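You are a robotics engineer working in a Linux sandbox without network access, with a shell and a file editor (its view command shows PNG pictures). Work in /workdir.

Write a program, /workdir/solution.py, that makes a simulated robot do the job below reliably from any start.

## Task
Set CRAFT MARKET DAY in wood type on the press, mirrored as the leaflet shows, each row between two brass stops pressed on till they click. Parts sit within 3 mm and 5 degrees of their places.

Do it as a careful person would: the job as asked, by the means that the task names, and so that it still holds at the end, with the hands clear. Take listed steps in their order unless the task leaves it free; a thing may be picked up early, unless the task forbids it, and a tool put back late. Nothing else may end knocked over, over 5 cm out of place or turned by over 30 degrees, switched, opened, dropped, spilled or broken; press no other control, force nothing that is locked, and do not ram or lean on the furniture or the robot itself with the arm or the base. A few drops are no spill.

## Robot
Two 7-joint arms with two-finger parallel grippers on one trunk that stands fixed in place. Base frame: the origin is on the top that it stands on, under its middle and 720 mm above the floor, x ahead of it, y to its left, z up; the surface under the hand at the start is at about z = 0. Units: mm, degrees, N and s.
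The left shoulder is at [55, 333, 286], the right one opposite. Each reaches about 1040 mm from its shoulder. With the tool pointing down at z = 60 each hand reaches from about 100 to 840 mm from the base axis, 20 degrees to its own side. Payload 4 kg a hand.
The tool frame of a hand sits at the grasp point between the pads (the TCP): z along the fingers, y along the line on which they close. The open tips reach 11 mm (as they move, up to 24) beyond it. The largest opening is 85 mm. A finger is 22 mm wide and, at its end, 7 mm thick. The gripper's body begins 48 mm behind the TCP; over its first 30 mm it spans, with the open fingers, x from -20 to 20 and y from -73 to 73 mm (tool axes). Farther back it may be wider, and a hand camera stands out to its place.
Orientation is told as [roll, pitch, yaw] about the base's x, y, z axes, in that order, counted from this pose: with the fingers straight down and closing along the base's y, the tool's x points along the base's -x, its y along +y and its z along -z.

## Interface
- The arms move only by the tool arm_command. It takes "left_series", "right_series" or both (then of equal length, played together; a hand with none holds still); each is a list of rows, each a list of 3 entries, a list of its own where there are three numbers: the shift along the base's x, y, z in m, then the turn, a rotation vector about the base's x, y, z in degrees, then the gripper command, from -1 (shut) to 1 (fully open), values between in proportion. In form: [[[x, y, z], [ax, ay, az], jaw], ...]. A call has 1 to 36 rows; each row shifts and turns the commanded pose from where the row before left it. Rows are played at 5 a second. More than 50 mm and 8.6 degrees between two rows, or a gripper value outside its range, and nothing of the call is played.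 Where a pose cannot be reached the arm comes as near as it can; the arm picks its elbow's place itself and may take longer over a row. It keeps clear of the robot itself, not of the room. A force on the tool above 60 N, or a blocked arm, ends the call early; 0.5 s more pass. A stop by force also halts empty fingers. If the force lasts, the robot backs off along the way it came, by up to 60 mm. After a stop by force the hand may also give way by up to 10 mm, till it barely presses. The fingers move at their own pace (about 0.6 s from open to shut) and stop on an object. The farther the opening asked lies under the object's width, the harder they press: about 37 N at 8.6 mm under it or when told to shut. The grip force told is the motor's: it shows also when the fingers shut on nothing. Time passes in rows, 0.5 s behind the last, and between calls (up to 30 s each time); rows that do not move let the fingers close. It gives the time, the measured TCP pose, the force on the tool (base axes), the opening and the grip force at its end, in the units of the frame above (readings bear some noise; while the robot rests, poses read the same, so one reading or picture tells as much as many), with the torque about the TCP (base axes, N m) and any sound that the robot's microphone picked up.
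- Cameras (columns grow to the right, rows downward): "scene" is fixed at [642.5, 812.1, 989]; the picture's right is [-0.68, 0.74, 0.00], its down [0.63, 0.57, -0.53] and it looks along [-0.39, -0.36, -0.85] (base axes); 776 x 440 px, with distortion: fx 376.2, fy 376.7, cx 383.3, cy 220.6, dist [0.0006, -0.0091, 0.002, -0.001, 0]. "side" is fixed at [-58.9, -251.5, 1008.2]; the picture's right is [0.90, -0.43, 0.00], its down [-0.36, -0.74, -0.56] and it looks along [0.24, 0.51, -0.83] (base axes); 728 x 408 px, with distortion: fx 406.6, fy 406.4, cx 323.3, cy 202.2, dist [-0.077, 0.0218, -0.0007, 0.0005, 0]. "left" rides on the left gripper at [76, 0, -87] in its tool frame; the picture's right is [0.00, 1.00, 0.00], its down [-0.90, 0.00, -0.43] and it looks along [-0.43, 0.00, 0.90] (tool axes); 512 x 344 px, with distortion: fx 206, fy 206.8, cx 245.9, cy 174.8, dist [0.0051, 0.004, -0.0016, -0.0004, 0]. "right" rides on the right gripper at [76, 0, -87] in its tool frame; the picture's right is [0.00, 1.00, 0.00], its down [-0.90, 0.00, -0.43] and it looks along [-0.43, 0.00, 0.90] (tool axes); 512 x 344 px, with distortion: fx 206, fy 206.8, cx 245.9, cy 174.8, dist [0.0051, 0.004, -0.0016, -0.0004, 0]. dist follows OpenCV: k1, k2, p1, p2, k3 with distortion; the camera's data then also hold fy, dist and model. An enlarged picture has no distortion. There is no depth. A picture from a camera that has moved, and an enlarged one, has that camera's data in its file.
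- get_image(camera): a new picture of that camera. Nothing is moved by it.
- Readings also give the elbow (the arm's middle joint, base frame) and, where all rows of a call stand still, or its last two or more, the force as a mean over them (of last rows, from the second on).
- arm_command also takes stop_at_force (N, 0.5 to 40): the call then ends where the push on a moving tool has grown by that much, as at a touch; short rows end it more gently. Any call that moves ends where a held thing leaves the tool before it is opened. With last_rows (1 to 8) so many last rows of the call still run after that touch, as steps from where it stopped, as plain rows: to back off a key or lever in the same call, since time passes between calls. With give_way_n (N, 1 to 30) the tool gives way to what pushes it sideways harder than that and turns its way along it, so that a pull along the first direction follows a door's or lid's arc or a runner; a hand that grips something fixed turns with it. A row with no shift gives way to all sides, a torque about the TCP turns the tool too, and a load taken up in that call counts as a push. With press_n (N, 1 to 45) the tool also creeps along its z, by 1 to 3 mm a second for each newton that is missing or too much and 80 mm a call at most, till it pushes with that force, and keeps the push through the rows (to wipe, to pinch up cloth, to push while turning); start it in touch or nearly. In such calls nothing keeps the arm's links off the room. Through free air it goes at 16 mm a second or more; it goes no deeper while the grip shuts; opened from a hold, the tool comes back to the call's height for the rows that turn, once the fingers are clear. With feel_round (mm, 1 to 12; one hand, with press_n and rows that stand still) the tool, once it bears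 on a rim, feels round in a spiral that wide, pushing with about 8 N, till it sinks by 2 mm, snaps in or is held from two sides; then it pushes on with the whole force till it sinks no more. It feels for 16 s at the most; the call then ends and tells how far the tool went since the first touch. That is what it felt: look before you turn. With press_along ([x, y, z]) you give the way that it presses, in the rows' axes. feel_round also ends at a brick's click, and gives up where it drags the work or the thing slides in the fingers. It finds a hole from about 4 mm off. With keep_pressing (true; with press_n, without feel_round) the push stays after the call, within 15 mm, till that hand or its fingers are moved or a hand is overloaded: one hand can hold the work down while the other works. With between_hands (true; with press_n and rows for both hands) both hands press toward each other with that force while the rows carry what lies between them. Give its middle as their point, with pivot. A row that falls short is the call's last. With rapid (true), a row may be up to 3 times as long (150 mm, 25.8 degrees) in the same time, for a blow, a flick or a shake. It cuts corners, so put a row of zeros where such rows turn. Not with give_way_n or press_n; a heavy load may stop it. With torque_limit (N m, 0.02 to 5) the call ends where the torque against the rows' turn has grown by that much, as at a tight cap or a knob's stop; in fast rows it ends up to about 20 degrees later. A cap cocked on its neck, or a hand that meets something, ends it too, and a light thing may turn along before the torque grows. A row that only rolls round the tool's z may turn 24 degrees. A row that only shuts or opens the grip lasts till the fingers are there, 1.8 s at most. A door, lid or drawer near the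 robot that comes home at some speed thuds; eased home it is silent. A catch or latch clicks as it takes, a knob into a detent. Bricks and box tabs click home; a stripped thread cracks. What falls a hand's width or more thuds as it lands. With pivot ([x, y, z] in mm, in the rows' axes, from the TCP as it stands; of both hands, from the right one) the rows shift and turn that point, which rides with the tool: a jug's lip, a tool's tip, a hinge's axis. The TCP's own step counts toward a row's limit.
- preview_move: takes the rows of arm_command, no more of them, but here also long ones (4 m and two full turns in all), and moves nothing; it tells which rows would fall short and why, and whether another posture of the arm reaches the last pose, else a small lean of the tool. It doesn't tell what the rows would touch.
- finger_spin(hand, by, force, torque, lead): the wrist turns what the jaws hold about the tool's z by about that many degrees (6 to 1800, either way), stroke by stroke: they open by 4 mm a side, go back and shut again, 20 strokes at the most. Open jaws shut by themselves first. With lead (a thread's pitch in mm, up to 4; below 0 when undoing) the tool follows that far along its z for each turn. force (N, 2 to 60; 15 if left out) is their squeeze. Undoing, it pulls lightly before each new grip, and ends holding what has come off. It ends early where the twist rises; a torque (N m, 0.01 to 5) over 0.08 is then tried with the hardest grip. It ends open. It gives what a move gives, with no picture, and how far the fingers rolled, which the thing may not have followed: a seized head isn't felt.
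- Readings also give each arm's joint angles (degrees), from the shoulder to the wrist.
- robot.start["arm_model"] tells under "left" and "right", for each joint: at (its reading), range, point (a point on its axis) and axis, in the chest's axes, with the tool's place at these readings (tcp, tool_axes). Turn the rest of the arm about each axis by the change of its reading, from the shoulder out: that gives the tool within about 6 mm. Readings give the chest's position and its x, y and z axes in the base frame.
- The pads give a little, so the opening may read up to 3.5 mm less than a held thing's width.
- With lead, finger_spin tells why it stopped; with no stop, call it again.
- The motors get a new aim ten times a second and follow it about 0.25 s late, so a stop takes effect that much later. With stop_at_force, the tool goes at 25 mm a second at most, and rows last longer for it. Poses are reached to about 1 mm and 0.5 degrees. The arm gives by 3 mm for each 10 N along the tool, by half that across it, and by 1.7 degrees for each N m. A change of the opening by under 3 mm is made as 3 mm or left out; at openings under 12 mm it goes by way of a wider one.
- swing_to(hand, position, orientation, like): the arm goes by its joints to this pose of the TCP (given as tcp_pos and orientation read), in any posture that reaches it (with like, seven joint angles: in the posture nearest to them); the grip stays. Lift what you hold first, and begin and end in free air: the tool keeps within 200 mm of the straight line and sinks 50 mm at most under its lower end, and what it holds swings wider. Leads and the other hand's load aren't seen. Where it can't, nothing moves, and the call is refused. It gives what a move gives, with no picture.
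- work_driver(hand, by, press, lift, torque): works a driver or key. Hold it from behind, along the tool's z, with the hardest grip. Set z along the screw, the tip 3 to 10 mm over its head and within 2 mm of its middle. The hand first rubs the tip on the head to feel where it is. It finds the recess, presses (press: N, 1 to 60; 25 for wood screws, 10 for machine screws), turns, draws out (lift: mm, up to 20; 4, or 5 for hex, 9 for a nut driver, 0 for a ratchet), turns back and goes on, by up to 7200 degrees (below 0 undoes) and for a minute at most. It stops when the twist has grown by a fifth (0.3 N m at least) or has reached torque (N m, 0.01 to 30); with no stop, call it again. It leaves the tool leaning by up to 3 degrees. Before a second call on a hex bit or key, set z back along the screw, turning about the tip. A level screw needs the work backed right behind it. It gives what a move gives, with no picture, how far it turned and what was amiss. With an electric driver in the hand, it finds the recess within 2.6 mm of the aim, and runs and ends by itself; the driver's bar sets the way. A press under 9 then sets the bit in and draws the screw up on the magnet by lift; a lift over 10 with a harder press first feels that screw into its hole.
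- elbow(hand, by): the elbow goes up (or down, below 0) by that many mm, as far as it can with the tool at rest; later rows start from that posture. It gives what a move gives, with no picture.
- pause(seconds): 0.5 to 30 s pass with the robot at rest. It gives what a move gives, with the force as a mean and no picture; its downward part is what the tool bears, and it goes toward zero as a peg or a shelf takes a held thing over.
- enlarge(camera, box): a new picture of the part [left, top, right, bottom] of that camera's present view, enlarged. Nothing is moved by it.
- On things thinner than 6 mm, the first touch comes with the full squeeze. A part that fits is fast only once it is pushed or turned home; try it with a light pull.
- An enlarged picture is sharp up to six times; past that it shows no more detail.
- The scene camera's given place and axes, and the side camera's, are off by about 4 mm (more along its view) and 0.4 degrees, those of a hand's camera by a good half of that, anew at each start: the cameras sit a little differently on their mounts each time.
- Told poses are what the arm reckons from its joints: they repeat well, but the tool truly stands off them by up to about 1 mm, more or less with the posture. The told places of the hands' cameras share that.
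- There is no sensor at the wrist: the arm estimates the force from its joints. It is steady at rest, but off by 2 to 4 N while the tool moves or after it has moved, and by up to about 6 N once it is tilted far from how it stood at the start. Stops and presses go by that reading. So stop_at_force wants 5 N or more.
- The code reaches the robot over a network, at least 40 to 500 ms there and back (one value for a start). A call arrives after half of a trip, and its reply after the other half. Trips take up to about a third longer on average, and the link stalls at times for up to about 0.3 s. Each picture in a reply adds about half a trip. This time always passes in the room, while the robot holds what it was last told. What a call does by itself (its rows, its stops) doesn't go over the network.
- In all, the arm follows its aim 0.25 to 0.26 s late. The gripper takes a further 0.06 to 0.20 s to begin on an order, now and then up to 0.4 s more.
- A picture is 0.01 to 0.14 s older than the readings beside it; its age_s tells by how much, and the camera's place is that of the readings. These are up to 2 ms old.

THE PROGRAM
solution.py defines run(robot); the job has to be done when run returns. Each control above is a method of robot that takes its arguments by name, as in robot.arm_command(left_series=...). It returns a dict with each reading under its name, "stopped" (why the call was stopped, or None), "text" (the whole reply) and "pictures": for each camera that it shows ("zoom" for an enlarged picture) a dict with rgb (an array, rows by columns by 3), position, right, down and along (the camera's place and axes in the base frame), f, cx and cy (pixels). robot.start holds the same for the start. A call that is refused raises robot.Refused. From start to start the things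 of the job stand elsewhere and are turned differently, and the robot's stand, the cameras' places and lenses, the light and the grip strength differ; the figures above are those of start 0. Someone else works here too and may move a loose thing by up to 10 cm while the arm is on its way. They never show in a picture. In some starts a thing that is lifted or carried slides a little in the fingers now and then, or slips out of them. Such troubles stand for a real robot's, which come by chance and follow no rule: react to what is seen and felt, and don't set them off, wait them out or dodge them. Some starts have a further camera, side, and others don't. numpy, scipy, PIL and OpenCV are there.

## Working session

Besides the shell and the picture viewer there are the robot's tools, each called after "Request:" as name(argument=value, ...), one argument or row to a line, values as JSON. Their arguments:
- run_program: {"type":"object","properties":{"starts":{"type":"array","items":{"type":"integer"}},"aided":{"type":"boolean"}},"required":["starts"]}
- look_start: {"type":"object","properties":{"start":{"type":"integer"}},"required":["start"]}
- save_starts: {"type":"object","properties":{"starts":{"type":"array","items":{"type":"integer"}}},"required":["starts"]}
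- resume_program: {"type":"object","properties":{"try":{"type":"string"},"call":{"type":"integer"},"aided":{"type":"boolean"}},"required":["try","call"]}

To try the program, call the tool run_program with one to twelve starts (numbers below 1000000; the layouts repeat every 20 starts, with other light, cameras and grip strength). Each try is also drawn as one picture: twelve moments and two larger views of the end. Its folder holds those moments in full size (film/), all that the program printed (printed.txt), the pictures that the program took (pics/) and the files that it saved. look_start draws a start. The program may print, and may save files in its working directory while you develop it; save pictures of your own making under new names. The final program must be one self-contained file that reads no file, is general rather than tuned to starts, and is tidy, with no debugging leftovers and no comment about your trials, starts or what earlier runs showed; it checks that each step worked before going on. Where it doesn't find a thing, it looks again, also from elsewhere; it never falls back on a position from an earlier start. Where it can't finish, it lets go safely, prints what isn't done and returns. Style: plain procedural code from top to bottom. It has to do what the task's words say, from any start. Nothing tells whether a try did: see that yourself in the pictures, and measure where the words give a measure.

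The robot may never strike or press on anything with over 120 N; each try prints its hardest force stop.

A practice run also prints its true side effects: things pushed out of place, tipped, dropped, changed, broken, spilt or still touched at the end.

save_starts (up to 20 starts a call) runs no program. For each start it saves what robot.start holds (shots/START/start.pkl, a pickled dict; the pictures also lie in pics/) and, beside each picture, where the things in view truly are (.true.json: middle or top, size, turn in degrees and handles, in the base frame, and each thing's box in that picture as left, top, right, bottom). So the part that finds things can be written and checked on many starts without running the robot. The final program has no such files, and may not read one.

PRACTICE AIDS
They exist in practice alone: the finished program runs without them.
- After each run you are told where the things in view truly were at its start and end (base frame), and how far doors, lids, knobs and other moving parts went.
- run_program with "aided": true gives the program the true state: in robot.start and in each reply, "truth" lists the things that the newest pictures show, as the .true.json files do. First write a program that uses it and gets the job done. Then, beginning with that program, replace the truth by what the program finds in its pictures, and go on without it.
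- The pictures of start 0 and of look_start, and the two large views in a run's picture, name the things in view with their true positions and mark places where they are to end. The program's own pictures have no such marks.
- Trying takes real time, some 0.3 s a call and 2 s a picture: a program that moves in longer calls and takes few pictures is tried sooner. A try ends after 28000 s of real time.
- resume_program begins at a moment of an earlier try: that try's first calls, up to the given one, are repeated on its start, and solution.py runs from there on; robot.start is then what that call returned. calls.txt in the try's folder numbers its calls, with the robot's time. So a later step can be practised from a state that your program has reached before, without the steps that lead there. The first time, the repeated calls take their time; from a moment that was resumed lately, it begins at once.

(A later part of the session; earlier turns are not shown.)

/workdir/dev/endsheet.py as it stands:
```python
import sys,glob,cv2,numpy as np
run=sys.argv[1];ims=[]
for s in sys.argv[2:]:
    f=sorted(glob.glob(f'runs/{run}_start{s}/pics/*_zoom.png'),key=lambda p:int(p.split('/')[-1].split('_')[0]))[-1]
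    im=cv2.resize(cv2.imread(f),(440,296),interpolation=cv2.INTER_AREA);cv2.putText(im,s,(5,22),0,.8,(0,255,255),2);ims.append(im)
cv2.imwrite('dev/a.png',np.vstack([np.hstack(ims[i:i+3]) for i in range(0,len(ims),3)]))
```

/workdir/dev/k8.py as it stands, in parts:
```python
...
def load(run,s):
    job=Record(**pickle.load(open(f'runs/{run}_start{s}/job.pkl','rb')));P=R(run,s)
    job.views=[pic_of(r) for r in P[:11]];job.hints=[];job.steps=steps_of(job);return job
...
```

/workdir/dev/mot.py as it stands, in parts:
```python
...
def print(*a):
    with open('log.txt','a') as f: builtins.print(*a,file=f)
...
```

```bash
cd /workdir; sed -n 170,215p runs/050_start531/calls.txt | tr '\n' ';'; echo; sed -n 250,285p runs/050_start531/calls.txt | tr '\n' ';'; echo; ls runs/050_start531/pics | grep png | awk -F_ '$1>150 && $1<300' | tr '\n' ' '; ls runs/050_start531/film; cat dev/mont.py
```

```text
170 323.0 s arm_command;171 324.4 s arm_command;172 325.6 s arm_command;173 326.2 s enlarge;174 328.1 s arm_command;175 328.6 s preview_move;176 329.8 s arm_command;177 332.8 s arm_command;178 335.9 s arm_command;179 337.2 s arm_command;180 338.4 s arm_command;181 341.2 s arm_command;182 341.8 s preview_move;183 344.8 s arm_command;184 346.6 s arm_command;185 347.1 s preview_move;186 347.6 s enlarge;187 349.5 s arm_command;188 351.7 s arm_command;189 353.4 s arm_command;190 355.1 s arm_command;191 355.7 s preview_move;192 357.6 s arm_command;193 359.6 s pause;194 360.9 s arm_command;195 362.3 s arm_command;196 363.7 s arm_command;197 364.2 s preview_move;198 367.9 s arm_command;199 370.3 s arm_command;200 370.9 s preview_move;201 374.0 s arm_command;202 377.7 s arm_command;203 379.9 s arm_command;204 380.5 s enlarge;205 384.2 s arm_command;206 384.8 s preview_move;207 387.9 s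 arm_command;208 391.3 s arm_command;209 391.8 s preview_move;210 394.9 s arm_command;211 397.8 s arm_command;212 399.3 s arm_command;213 399.8 s preview_move;214 400.3 s enlarge;215 402.4 s arm_command;
250 458.8 s arm_command;251 459.3 s enlarge;252 462.8 s arm_command;253 463.3 s preview_move;254 467.0 s arm_command;255 469.8 s arm_command;256 470.4 s preview_move;257 473.3 s arm_command;258 477.2 s arm_command;259 478.9 s arm_command;260 480.9 s elbow;261 481.5 s preview_move;262 482.0 s enlarge;263 484.0 s arm_command;264 486.2 s arm_command;265 487.7 s arm_command;266 489.6 s arm_command;267 491.5 s pause;268 493.1 s arm_command;269 494.5 s arm_command;270 495.0 s preview_move;271 498.9 s arm_command;272 501.8 s arm_command;273 504.3 s arm_command;274 504.9 s preview_move;275 508.6 s arm_command;276 511.6 s arm_command;277 515.4 s arm_command;278 516.9 s arm_command;279 519.1 s elbow;280 519.6 s enlarge;281 520.9 s preview_move;282 524.6 s arm_command;283 525.0 s enlarge;284 526.1 s preview_move;285 529.0 s arm_command;
152_zoom.png 161_zoom.png 166_zoom.png 189_zoom.png 196_zoom.png 197_zoom.png 208_zoom.png 223_zoom.png 242_zoom.png 253_zoom.png 261_zoom.png 262_zoom.png 272_zoom.png 284_zoom.png 293_zoom.png 00_0s.png
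01_168s.png
02_622s.png
03_949s.png
04_1773s.png
05_2684s.png
06_3663s.png
07_4989s.png
08_6796s.png
09_7932s.png
10_9256s.png
11_10460s.png
import pickle,numpy as np,cv2,sys
for cam,sc in (('scene',0.65),('left',1),('right',1),('side',0.65)):
    ims=[]
    for s in range(20):
        d=pickle.load(open(f'shots/{s}/start.pkl','rb'))
        if cam in d['pictures']:
            im=d['pictures'][cam]['rgb'][:,:,::-1]
            im=cv2.resize(im,(400,int(400*im.shape[0]/im.shape[1])),interpolation=cv2.INTER_AREA)
            im=cv2.resize(im,(400,250))
        else: im=np.zeros((250,400,3),np.uint8)
        im=im.copy(); cv2.putText(im,str(s),(5,20),0,0.7,(0,255,255),2)
        ims.append(im)
    cv2.imwrite(f'dev/m_{cam}.png',np.vstack([np.hstack(ims[i*4:i*4+4]) for i in range(5)]))
for s in range(20):
    d=pickle.load(open(f'shots/{s}/start.pkl','rb'))
    print(s,d['left_tcp_pos'],d['right_tcp_pos'],d['chest position'],{c:(p['rgb'].shape,p['f']) for c,p in d['pictures'].items()},d['pictures']['scene']['position'])
```

```bash
cd /workdir; cat src/s9_hand.py
```

```text
# ---------------------------------------------------------------- handling a part

CLIMBS = (0, 60, 250)


def settle(job, hand, goal):
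    """Moves to a tool pose nearby and makes up for what the arm falls short."""
    for _ in range(2):
        if offset(job, hand, goal) > 0.5:
            move(job, hand, goal)


def push(job, hand, force, seconds, **options):
    rows = rows_through(job, hand, [np.eye(4)] * round(5 * seconds + 1))
    return play(job, hand, rows, press_n=force, press_along=[0, 0, -1], **options)


def height_over(job, hand, tool):
    return tool_now(job, hand)[2, 3] - tool[2, 3]


def lift_off(job, hand, rise):
    """Raises the hand; after a push, the first part of the way only takes the strain out of the arm."""
    goal = shift(z=rise) @ tool_now(job, hand)
    for _ in range(5):
        if height_over(job, hand, goal) < -4:
            move(job, hand, shift(z=-height_over(job, hand, goal)) @ tool_now(job, hand))


def is_holding(job, plan):
    return opening_now(job, plan.hand) > 8


def shun(job, plan, pose):
    """Notes that the planned grip is not to be tried again at this pose of the part."""
    job.shunned.append((plan.hand, pose @ plan.grip))
    return False


def loaded_shape(plan):
    return hand_shape(round(plan.span)) + (balls(apply(plan.in_hand, hull_of(plan.kind))),)


def can_deliver(job, plan):
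    """Whether the arm, now above the part, would get through the rest of the plan."""
    hand, over_end = plan.hand, raised(plan.kind, plan.end) @ plan.grip
    shape, things = loaded_shape(plan), obstacles(job, hand, plan.part)
    for climb in CLIMBS:
        for way in routes(job, hand, tool_now(job, hand), over_end, shape, things, climb, twist_now(job, hand)):
            down = way[-1] - (0, 0, over_end[2, 3] - (plan.end @ plan.grip)[2, 3], 0, 0, 0)
            if can_follow(job, hand, np.vstack([way, down])):
                return True
    return False


def pick_up(job, plan):
    """Looks at the part from above, grips it and lifts it; False if things are not as planned."""
    hand, kind = plan.hand, plan.kind
    set_opening(job, hand, plan.span + JAW_ROOM)
    if not go_to(job, hand, lifted(kind, plan.start, plan.start @ plan.grip, plan.slanted)):
        return shun(job, plan, plan.start)
    if not can_deliver(job, plan):
        return shun(job, plan, plan.end)
    pic = look(job, hand, centre_of(plan.part), 1.5)
    part = see_again(job, pic, plan.part)
    if part is None:
        shun(job, plan, plan.start)
        return doubt(job, plan.part)
    start = part.pose @ inv(plan.part.pose) @ plan.start
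    tool = pic.to_arm @ start @ plan.grip
    if norm(six_of(inv(plan.start) @ start)) > 10:
        return False
    if clearance(job, hand, tool[None], hand_shape(round(plan.span + JAW_ROOM)), obstacles(job, hand, part))[0] < 0:
        return shun(job, plan, plan.start)
    # The fingers come down within the plane of their pads.
    above = tool @ shift(z=-28) if plan.slanted else shift(*(28 * ((0, 0, 1) - tool[2, 1] * tool[:3, 1]))) @ tool
    clear = lifted(kind, start, tool, plan.slanted)
    move(job, hand, above)
    move(job, hand, tool, 5, stop_at_force=8)
    gripped = offset(job, hand, tool) < 2.5
    if gripped:
        set_opening(job, hand, 0)
        gripped = -4 < opening_now(job, hand) - plan.span < 2.5
    if not gripped:
        set_opening(job, hand, plan.span + JAW_ROOM)
        move(job, hand, above)
        move(job, hand, clear)
        shun(job, plan, plan.start)
        return doubt(job, part)
    plan.in_hand = inv(tool_now(job, hand)) @ pic.to_arm @ start
    plan.in_hand[1, 3] = inv(plan.grip)[1, 3]
    forget(job, part)
    job.held = plan
    move(job, hand, clear, 20)
    return True


def let_go(job, plan, rise):
    set_opening(job, plan.hand, plan.span + JAW_ROOM)
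    job.held = None
    lift_off(job, plan.hand, rise)


def carry(job, plan, pose):
    """Takes the held part to above a pose, low over the bench if there is such a way."""
    for climb in CLIMBS:
        goal = raised(plan.kind, pose) @ plan.grip
        if is_holding(job, plan) and travel(job, plan.hand, goal, loaded_shape(plan), climb=climb):
            return is_holding(job, plan)
    return False


def lay_down(job, plan, pose):
    """Lays the held part on the bench; it may have slid in the fingers on the way."""
    hand, tool = plan.hand, pose @ plan.grip
    if not carry(job, plan, pose):
        return False
    move(job, hand, shift(z=30) @ tool)
    move(job, hand, shift(z=-8) @ tool, 3, stop_at_force=6)
    if not is_holding(job, plan):
        return False
    if height_over(job, hand, tool) > 22:
        job.hints.append(pose[:3, 3])
        move(job, hand, raised(plan.kind, pose) @ plan.grip)
        return False
    let_go(job, plan, 45)
    job.loose.append(Record(kind=plan.kind, pose=shift(z=-lowest(plan.kind, pose)) @ pose, range=np.inf))
    return True


def free_hand(job):
    """Lays down what a hand still holds; tells whether there was nothing to lose or that worked."""
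    plan = job.held
    if plan is None:
        return True
    hand, here = plan.hand, tool_now(job, plan.hand) @ inv(plan.grip)
    if is_holding(job, plan):
        lift_off(job, hand, CARRY_HEIGHT - lowest(plan.kind, here))
        poses, costs = strain_on_bench(job, plan, free_spots(job))
        costs += [apart(pose, here) / 200 for pose in poses]
        costs += abs(wrap(headings(poses @ plan.grip) - headings(tool_now(job, hand)))) / 200
        for index in np.argsort(costs)[:60:10]:
            if is_holding(job, plan) and lay_down(job, plan, poses[index]):
                return True
    if is_holding(job, plan):
        tool = tool_now(job, hand)
        move(job, hand, shift(z=-lowest(plan.kind, tool @ inv(plan.grip))) @ tool, 3, stop_at_force=6)
    job.last_seen[plan.kind] = tool_now(job, hand)[:3, 3]
    let_go(job, plan, 40)
    return False


def drag_out(job, part):
    """Draws a stray part out of a corner in which it can't be gripped; False if there is no way to try that."""
    for drag in cheapest([drag for hand in HANDS for drag in drags(job, hand, part)], 6):
        set_opening(job, drag.hand, 0)
        if go_to(job, drag.hand, shift(z=6) @ drag.tool):
            move(job, drag.hand, shift(z=-6) @ drag.tool, 2, stop_at_force=5)
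            steps = [shift(*point) for point in np.linspace((0, 0, 0), drag.way, 16)]
            play(job, drag.hand, rows_through(job, drag.hand, steps), press_n=7, press_along=[0, 0, -1])
            lift_off(job, drag.hand, 15)
            doubt(job, part)
            return True
    return False


# ---------------------------------------------------------------- setting a part on the press

def find_press_again(job, pic, part, press, spread):
    """The press as a picture shows it round a part, which counts for more than what the arm reckons."""
    edges = press_edges([(other.kind, inv(job.press) @ other.pose) for other in job.placed if other is not part])
    return fit([cover(pic, [apply(part.pose, body_of(part.kind))], 3)], press, edges, spread * np.repeat((1, 0.2), 3))


def find_held(pic, kind, expected):
    """The pose of the held part, which may have slid and swung between the pads, and its share of edges."""
    spread = (1.5, 1.5, 1, 1, 1, 0.01) if kind == STOP else (2, 1, 2, 0.5, 3, 0.5)
    search = [(0, 6, 1), (1, 2, 1), (2, 4, 1)] + ([] if kind == STOP else [(4, 8, 2)])
    best, most = fit([pic], expected, part_edges(kind, EITHER), spread, search)
    if most < 0.75:
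        for x, z, angle in itertools.product((0, -6, 6), (0, -7) if kind == STOP else (0, -7, -14), (0, -18, 18)):
            guess = expected @ shift(x, 0, z) @ middle_of(kind) @ turn(y=angle) @ inv(middle_of(kind))
            pose, share = fit([pic], guess, part_edges(kind, EITHER), spread, search)
            if share > most + 0.1:
                best, most = pose, share
    return best, most


def sight(job, plan):
    """Finds the held part and the press from one place; gives the part's goal in the arm's reckoning, or None."""
    hand, kind = plan.hand, plan.kind
    wide, close = look(job, hand), look(job, hand, (plan.end + tool_now(job, hand) @ plan.in_hand)[:3, 3] / 2, 2.2)
    pose, share = find_held(close, kind, close.tool @ plan.in_hand)
    press, press_share = find_press_again(job, wide, Record(kind=kind, pose=pose), job.press, 1.5)
    if share < 0.5 or press_share < 0.45:
        return None
    press, _ = find_press_again(job, close, Record(kind=kind, pose=pose), press, 0.4)
    plan.in_hand = inv(close.tool) @ pose
    place = close.to_arm @ press @ inv(job.press) @ plan.end
    # The arm knows the height better than a camera that looks from above.
    place[2, 3] = plan.end[2, 3]
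    return place


def leeway(job, plan):
    """The sideways shift with which a part comes down clear of its neighbour in the row."""
    side = np.sign((inv(job.press) @ plan.end)[0, 3]) if plan.kind == STOP else -1
    neighbours = [part for part in job.placed if apart(part.goal, plan.end) < 50]
    lag = max((-(inv(part.goal) @ part.pose)[0, 3] for part in neighbours), default=0)
    return shift(*(side * np.clip(2 + lag, 2.5, 6) * job.press[:3, 0]))


def seat_letter(job, plan, tool):
    """Lowers the letter onto the bar beside its place and slides it up to its neighbour."""
    hand, beside = plan.hand, leeway(job, plan) @ tool
    move(job, hand, shift(z=max(height_over(job, hand, tool) - 8, 30)) @ beside)
    move(job, hand, shift(z=7) @ beside, 5, stop_at_force=8)
    if height_over(job, hand, tool) > 10 or not is_holding(job, plan):
        return False
    settle(job, hand, shift(z=7) @ beside)
    move(job, hand, shift(z=-3.5) @ beside, 1.5, stop_at_force=5)
    if height_over(job, hand, tool) > 1.6 and is_holding(job, plan):
        # The letter may stand on top of the bar: feel across it for the groove.
        across = [shift(*(1.5 * math.sin(angle) * job.press[:3, 1])) for angle in np.linspace(0, 2 * np.pi, 17)]
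        play(job, hand, rows_through(job, hand, across), press_n=6, press_along=[0, 0, -1])
    if height_over(job, hand, tool) > 2.6 or not is_holding(job, plan):
        return False
    home = shift(z=height_over(job, hand, tool) + 0.3) @ shift(*(0.2 * job.press[:3, 0])) @ tool
    move(job, hand, home, 1, stop_at_force=8)
    return True


def seat_stop(job, plan, tool):
    """Lowers the stop beside the end of its row, brings it over its pin and slips it on."""
    hand, beside = plan.hand, leeway(job, plan) @ tool
    move(job, hand, shift(z=max(height_over(job, hand, tool) - 8, 26)) @ beside)
    move(job, hand, shift(z=11.5) @ beside, 4, stop_at_force=8)
    if height_over(job, hand, tool) > 13.5 or not is_holding(job, plan):
        return False
    settle(job, hand, shift(z=11.5) @ tool)
    push(job, hand, 9, 1.8)
    if height_over(job, hand, tool) > 4.5 and is_holding(job, plan):
        push(job, hand, 10, 1, feel_round=3)
    return height_over(job, hand, tool) < 4.5 and apart(tool_now(job, hand), tool) < 5 and is_holding(job, plan)


def deliver(job, plan):
    """Carries the held part to its goal, seats it and lets go; gives its place in the arm's reckoning, or None."""
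    hand, seat = plan.hand, seat_stop if plan.kind == STOP else seat_letter
    if carry(job, plan, plan.end):
        over = tool_now(job, hand)
        for aside in (0, 0, 0.7, -0.7):
            place = sight(job, plan) if is_holding(job, plan) else None
            if place is None:
                break
            tool, shape = place @ shift(y=aside) @ inv(plan.in_hand), hand_shape(round(plan.span))
            gap = clearance(job, hand, (plan.end @ inv(plan.in_hand))[None], shape, obstacles(job, hand))[0]
            if gap < -2 or not can_follow(job, hand, straight_to(job, hand, tool)):
                break
            if seat(job, plan, tool):
                let_go(job, plan, 36)
                return place
            if is_holding(job, plan):
                lift_off(job, hand, -height_over(job, hand, over))
    job.upset = True
    set_opening(job, hand, 0)
    if is_holding(job, plan):
        shun(job, plan, plan.end)
    elif plan.kind == STOP and apart(tool_now(job, hand), plan.end @ plan.grip) < 15:
        # A stop that has slipped out of the fingers over its pin may have dropped onto it.
        let_go(job, plan, 36)
        return plan.end
    return None


def press_home(job, part, place, first_hand, clicks):
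    """Presses on the middle of a stop with shut fingers, in various ways till it clicks; tells whether it did."""
    choices = list(itertools.product((0, -20, 10, 20, 30, 40, 50), (0, -2, 2, -4, 4)))
    tips = np.array([shift(aside) @ fingertip(tilt) for tilt, aside in choices])
    top = shift(*place[:2, 3], STOP_SEAT + STOP_HEIGHT + 2) @ turn(z=yaw_of(place))
    tools = (lookalikes(STOP, top)[:, None] @ tips).reshape(-1, 4, 4)
    poorness = np.resize([(tilt / 25) ** 2 + (tilt != 0) + (aside / 2) ** 2 for tilt, aside in choices], len(tools))
    stages, costs = [shift(z=height) @ tools for height in (-2, 10, 25)], {}
    for hand in HANDS:
        costs[hand] = strain(job, hand, stages, hand_shape(0), obstacles(job, hand, part, parked=True)) + poorness
        costs[hand] += abs(wrap(headings(tools) - headings(tool_now(job, hand)))) / 90 + 3 * (hand != first_hand)
    for _ in range(6):
        hand = min(HANDS, key=lambda hand: costs[hand].min())
        if job.clicks > clicks or not np.isfinite(costs[hand].min()):
            break
        tool = tools[costs[hand].argmin()]
        costs[hand] += 4 * np.exp(-abs(wrap(headings(tools) - headings(tool))) / 30)
        set_opening(job, hand, 0)
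        if go_to(job, hand, shift(z=5) @ tool):
            for force in (25, 35, 45):
                if job.clicks == clicks:
                    push(job, hand, force, 2)
            lift_off(job, hand, 25)
    return job.clicks > clicks


def in_place(job, pic, part):
    """Measures where a set part lies; False if it is off or can't be made out."""
    if share_in_sight(pic, part) < 0.7 or norm(centre_of(part) - pic.pose[:3, 3]) > 260:
        return False
    press, press_share = find_press_again(job, pic, part, job.press, 1.5)
    goal = press @ inv(job.press) @ part.goal
    spread = (2, 2, 1, 1, 1, 0.01) if part.kind == STOP else (2, 2, 1.5, 2, 1, 2)
    pose, share = fit([pic], goal, part_edges(part.kind), spread, [(0, 5, 1), (1, 2, 1), (2, 4, 1)])
    if share < 0.5 or press_share < 0.45:
        return False
    off = six_of(inv(goal) @ pose)
    sits = bool(np.all(abs(off) < ((3, 3, 5, 6, 6, 1) if part.kind == STOP else (4.5, 2, 3.5, 3.5, 5, 3))))
    part.pose = part.goal @ (shift(off[0] * (part.kind != STOP)) if sits else nudge(off))
    return sits


def first_astray(job, parts, pic=None):
    """Looks over set parts, from several sides where in doubt; gives the first that is not in its place."""
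    for part in parts:
        for distance_off in (170, 200, 180, None):
            if pic is not None and in_place(job, pic, part):
                break
            if distance_off is None:
                return part
            pic = scan(job, centre_of(part), distance_off, 1.5)
    return None
```

```bash
cd /workdir; python3 - <<'E'
import cv2,numpy as np,glob
fs=sorted(glob.glob('runs/050_start531/film/*.png'))
ims=[cv2.imread(f) for f in fs[:6]]
print(ims[0].shape)
h,w=ims[0].shape[:2]
cr=[cv2.resize(i[int(h*.1):int(h*.8),int(w*.25):int(w*.75)],None,fx=1.6,fy=1.6,interpolation=cv2.INTER_CUBIC) for i in ims]
cv2.imwrite('dev/a.png',np.vstack([np.hstack(cr[:3]),np.hstack(cr[3:])]))
E
ls runs/050_start531/pics | grep png | awk -F_ '{print $1+0, $0}' | sort -n | awk '$1<1000{print $2}' | tr '\n' ' '; grep -c -E "enlarge|get_image" <(head -806 runs/050_start531/calls.txt); cat runs/050_start531/pics/189_zoom.json
```

```text
(400, 640, 3)
000_left.png 000_right.png 000_scene.png 000_side.png 010_zoom.png 018_zoom.png 022_zoom.png 032_zoom.png 036_zoom.png 040_zoom.png 051_zoom.png 055_zoom.png 067_zoom.png 075_zoom.png 078_zoom.png 088_zoom.png 096_zoom.png 097_zoom.png 106_zoom.png 114_zoom.png 120_zoom.png 124_zoom.png 128_zoom.png 136_zoom.png 143_zoom.png 147_zoom.png 152_zoom.png 161_zoom.png 166_zoom.png 189_zoom.png 196_zoom.png 197_zoom.png 208_zoom.png 223_zoom.png 242_zoom.png 253_zoom.png 261_zoom.png 262_zoom.png 272_zoom.png 284_zoom.png 293_zoom.png 305_zoom.png 324_zoom.png 327_zoom.png 331_zoom.png 343_zoom.png 361_zoom.png 370_zoom.png 371_zoom.png 381_zoom.png 398_zoom.png 409_zoom.png 410_zoom.png 420_zoom.png 425_zoom.png 434_zoom.png 435_zoom.png 443_zoom.png 448_zoom.png 456_zoom.png 457_zoom.png 468_zoom.png 475_zoom.png 485_zoom.png 486_zoom.png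 496_zoom.png 502_zoom.png 509_zoom.png 510_zoom.png 521_zoom.png 527_zoom.png 543_zoom.png 550_zoom.png 553_zoom.png 559_zoom.png 581_zoom.png 588_zoom.png 589_zoom.png 600_zoom.png 605_zoom.png 612_zoom.png 613_zoom.png 623_zoom.png 634_zoom.png 643_zoom.png 644_zoom.png 654_zoom.png 659_zoom.png 668_zoom.png 669_zoom.png 679_zoom.png 687_zoom.png 695_zoom.png 696_zoom.png 707_zoom.png 716_zoom.png 724_zoom.png 725_zoom.png 733_zoom.png 743_zoom.png 751_zoom.png 752_zoom.png 762_zoom.png 771_zoom.png 793_zoom.png 801_zoom.png 802_zoom.png 812_zoom.png 823_zoom.png 831_zoom.png 832_zoom.png 840_zoom.png 843_zoom.png 846_zoom.png 850_zoom.png 854_zoom.png 861_zoom.png 876_zoom.png 881_zoom.png 887_zoom.png 893_zoom.png 896_zoom.png 900_zoom.png 903_zoom.png 910_zoom.png 919_zoom.png 927_zoom.png 930_zoom.png 934_zoom.png 938_zoom.png 941_zoom.png 946_zoom.png 949_zoom.png 955_zoom.png 960_zoom.png 966_zoom.png 972_zoom.png 978_zoom.png 981_zoom.png 987_zoom.png 994_zoom.png 113
{"position": [439.7, 29.2, 175.2], "right": [-0.7084, -0.7059, 0.002], "down": [-0.6348, 0.6383, 0.4354], "along": [-0.3086, 0.3072, -0.9002], "f": 311.0, "cx": 257.7, "cy": 178.6, "age_s": 0.042}
```

View /workdir/dev/a.png

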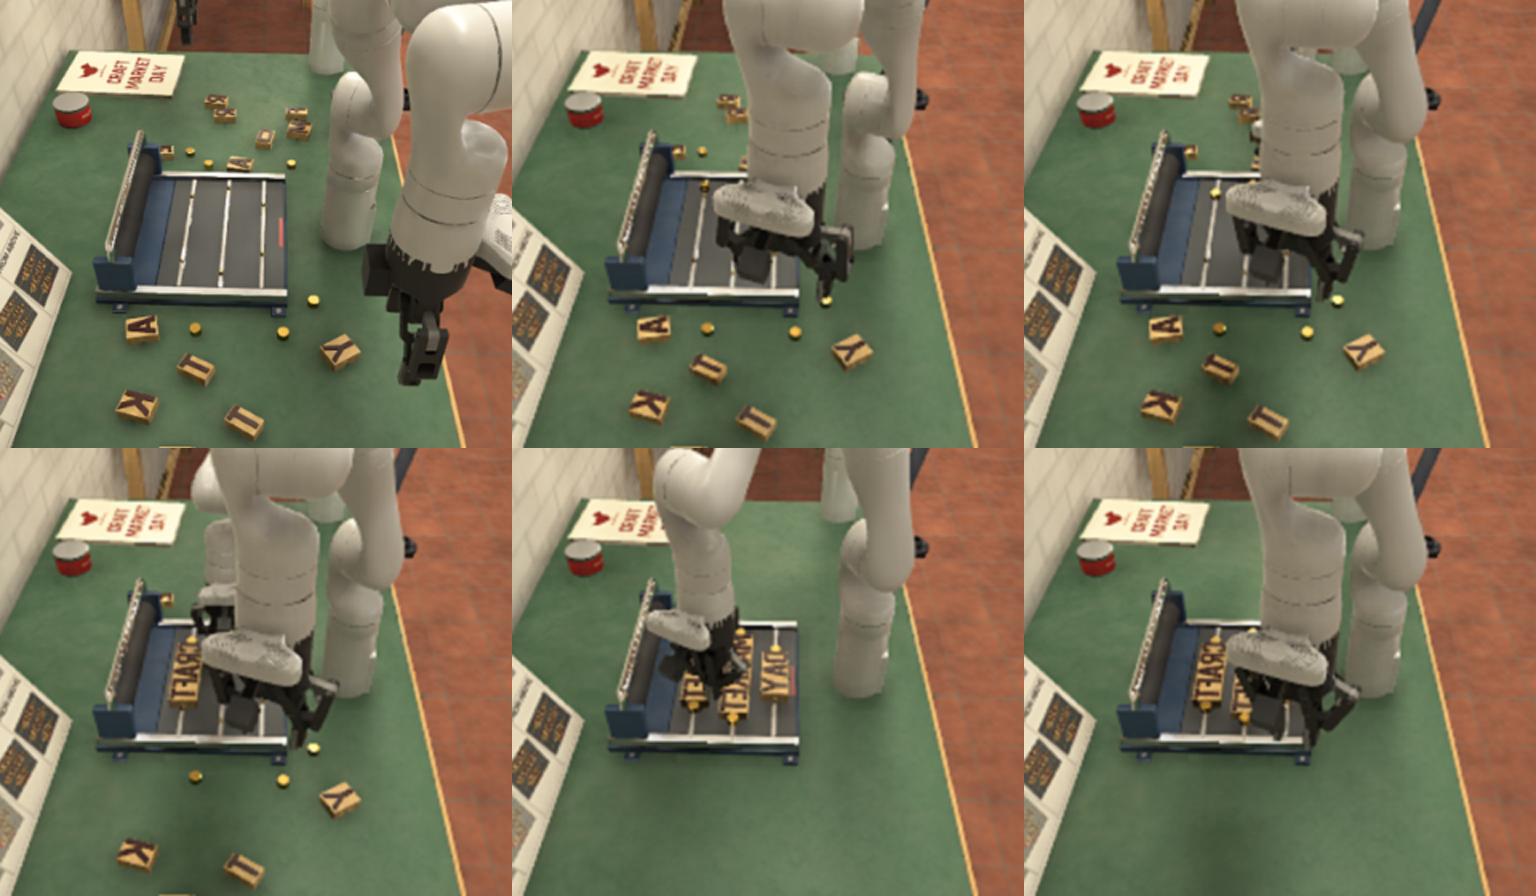

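```bash
cd /workdir; python3 - <<'E'
import cv2,numpy as np,glob,re,json
calls=[l.split() for l in open('runs/050_start531/calls.txt')]
en=[(int(c[0]),c[1]) for c in calls if c[-1] in('enlarge','get_image')]
fs=sorted([f for f in glob.glob('runs/050_start531/pics/*zoom.png')],key=lambda f:int(f.split('/')[-1].split('_')[0]))
print(len(en),len(fs))
sel=[i for i,e in enumerate(en) if 760<e[0]<850][:16]
ims=[]
for i in sel:
    im=cv2.resize(cv2.imread(fs[i]),(384,258))
    j=json.load(open(fs[i].replace('.png','.json')))
    cv2.putText(im,f"{en[i]} {fs[i].split('/')[-1][:4]}",(4,16),0,0.5,(0,255,255),1)
    print(en[i],fs[i].split('/')[-1],j['position'])
    ims.append(im)
while len(ims)<16: ims.append(np.zeros_like(ims[0]))
cv2.imwrite('dev/a.png',np.vstack([np.hstack(ims[i*4:i*4+4]) for i in range(4)]))
E
```

```text
866 866
(761, '1307.9') 823_zoom.png [99.4, 606.7, 201.9]
(769, '1320.8') 831_zoom.png [219.1, 372.0, 201.8]
(770, '1321.5') 832_zoom.png [219.1, 372.1, 201.8]
(778, '1333.0') 840_zoom.png [219.6, 369.3, 196.8]
(781, '1336.8') 843_zoom.png [358.6, 300.5, 200.9]
(784, '1340.6') 846_zoom.png [360.9, 399.6, 200.3]
(788, '1347.2') 850_zoom.png [334.9, 266.2, 194.9]
(792, '1355.3') 854_zoom.png [277.6, 392.3, 200.4]
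(799, '1366.9') 861_zoom.png [404.6, 559.2, 174.3]
(813, '1388.2') 876_zoom.png [330.4, 529.7, 298.5]
(818, '1398.2') 881_zoom.png [365.1, 501.9, 297.6]
(824, '1411.5') 887_zoom.png [311.5, 505.5, 255.3]
(830, '1424.8') 893_zoom.png [563.6, 288.1, 255.3]
(833, '1429.5') 896_zoom.png [272.1, 283.8, 291.2]
(837, '1436.0') 900_zoom.png [370.9, 714.7, 298.7]
(840, '1440.6') 903_zoom.png [188.6, 676.5, 299.2]
```

View /workdir/dev/a.png

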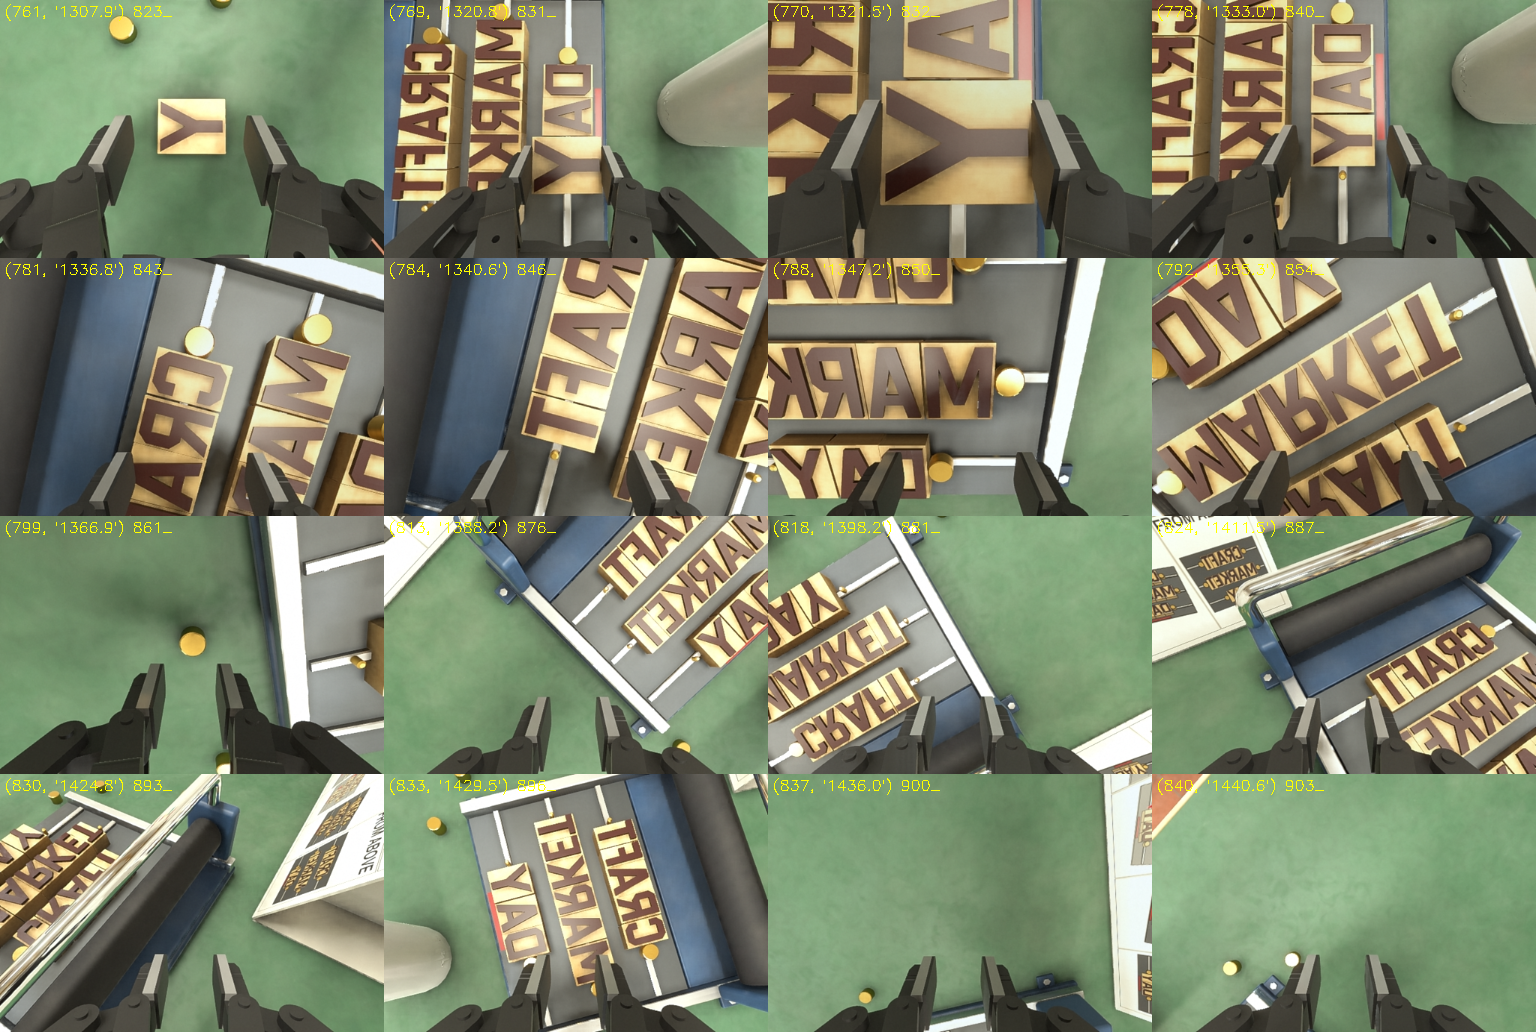

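```bash
cd /workdir; grep -n -B6 -A3 "pause(" solution.py; cmp solution.py runs/050_start744/solution.py && cmp solution.py runs/049_start200/solution.py && echo same; for d in runs/049_* runs/050_*; do echo -n "$(basename $d):$(grep -c pause $d/calls.txt) "; done; echo; python3 dev/endsheet.py 050 510 531 552 573 594 615 637 659 676 698 721 744; grep -nE "open\(|pickle|truth|imwrite|imread" solution.py
```

```text
1118-    for first in range(0, len(rows), 36):
1119-        job.now = job.robot.arm_command(**{hand + "_series": rows[first:first + 36]}, **options)
1120-        job.clicks += "snap" in job.now["text"]
1121-        if job.now["stopped"]:
1122-            if "left the tool" in job.now["text"]:
1123-                # The opening tells whether the hand is empty only once the fingers have come to rest.
1124:                job.now = job.robot.pause(seconds=1)
1125-            return False
1126-    return True
1127-
same
049_start200:0 049_start221:0 049_start242:0 049_start263:0 049_start284:0 049_start305:0 049_start326:0 049_start347:1 049_start368:0 049_start389:0 049_start416:1 049_start438:0 050_start510:2 050_start531:4 050_start552:1 050_start573:0 050_start594:0 050_start615:1 050_start637:0 050_start659:0 050_start676:0 050_start698:1 050_start721:0 050_start744:1 
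```

View /workdir/dev/a.png

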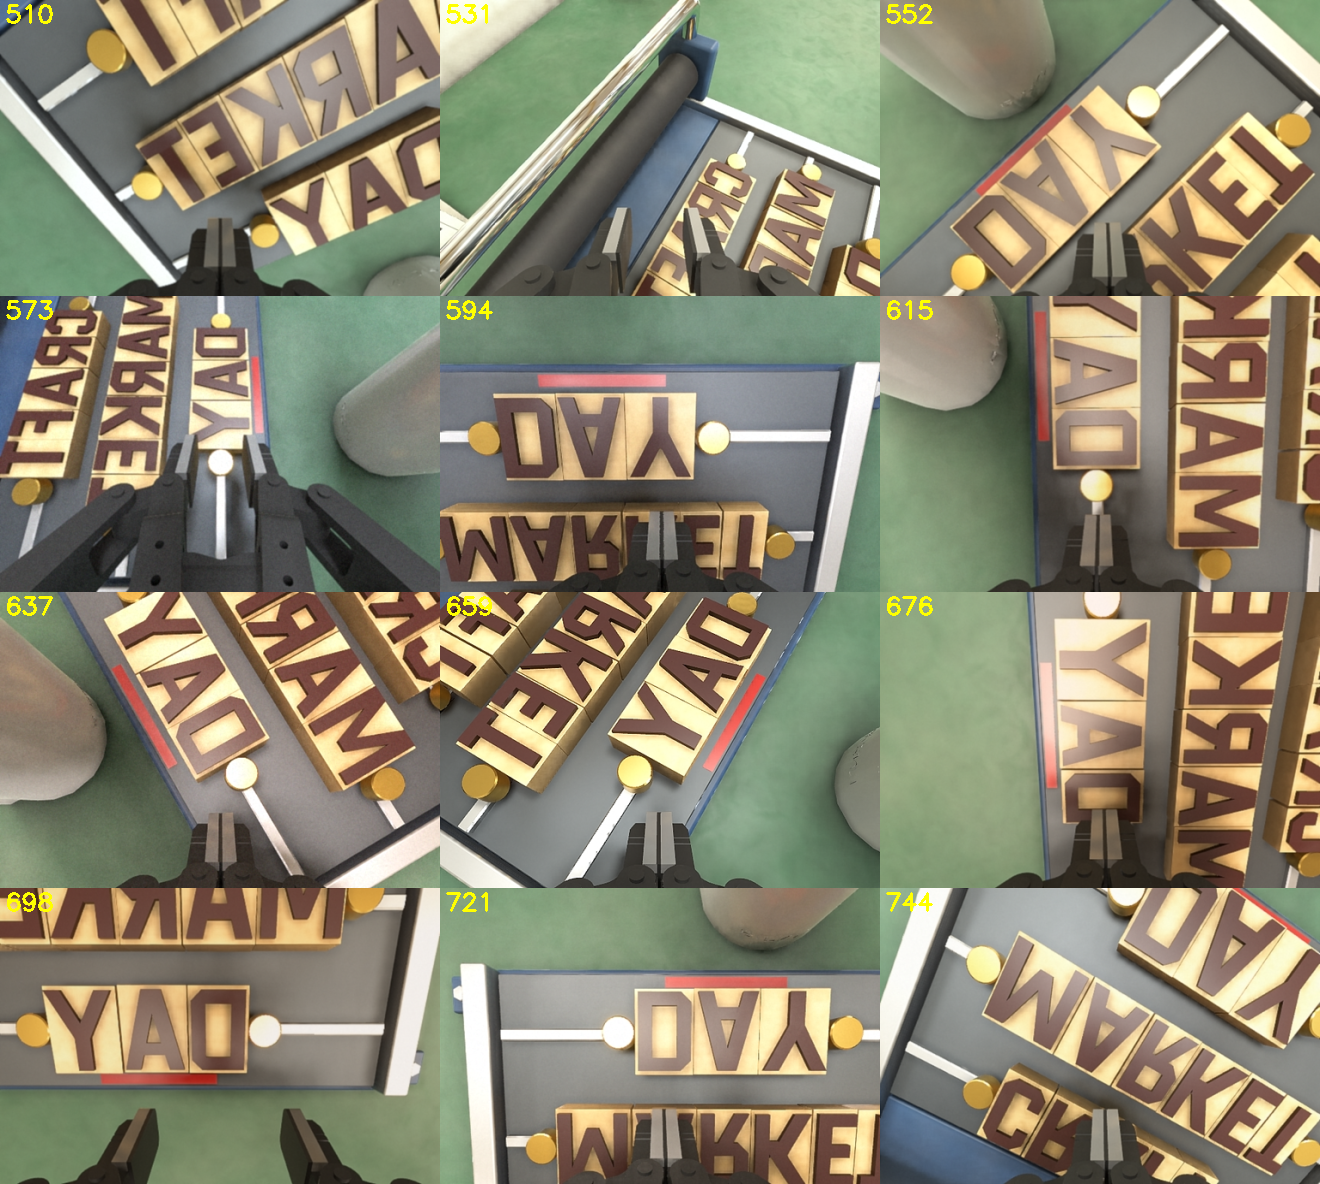

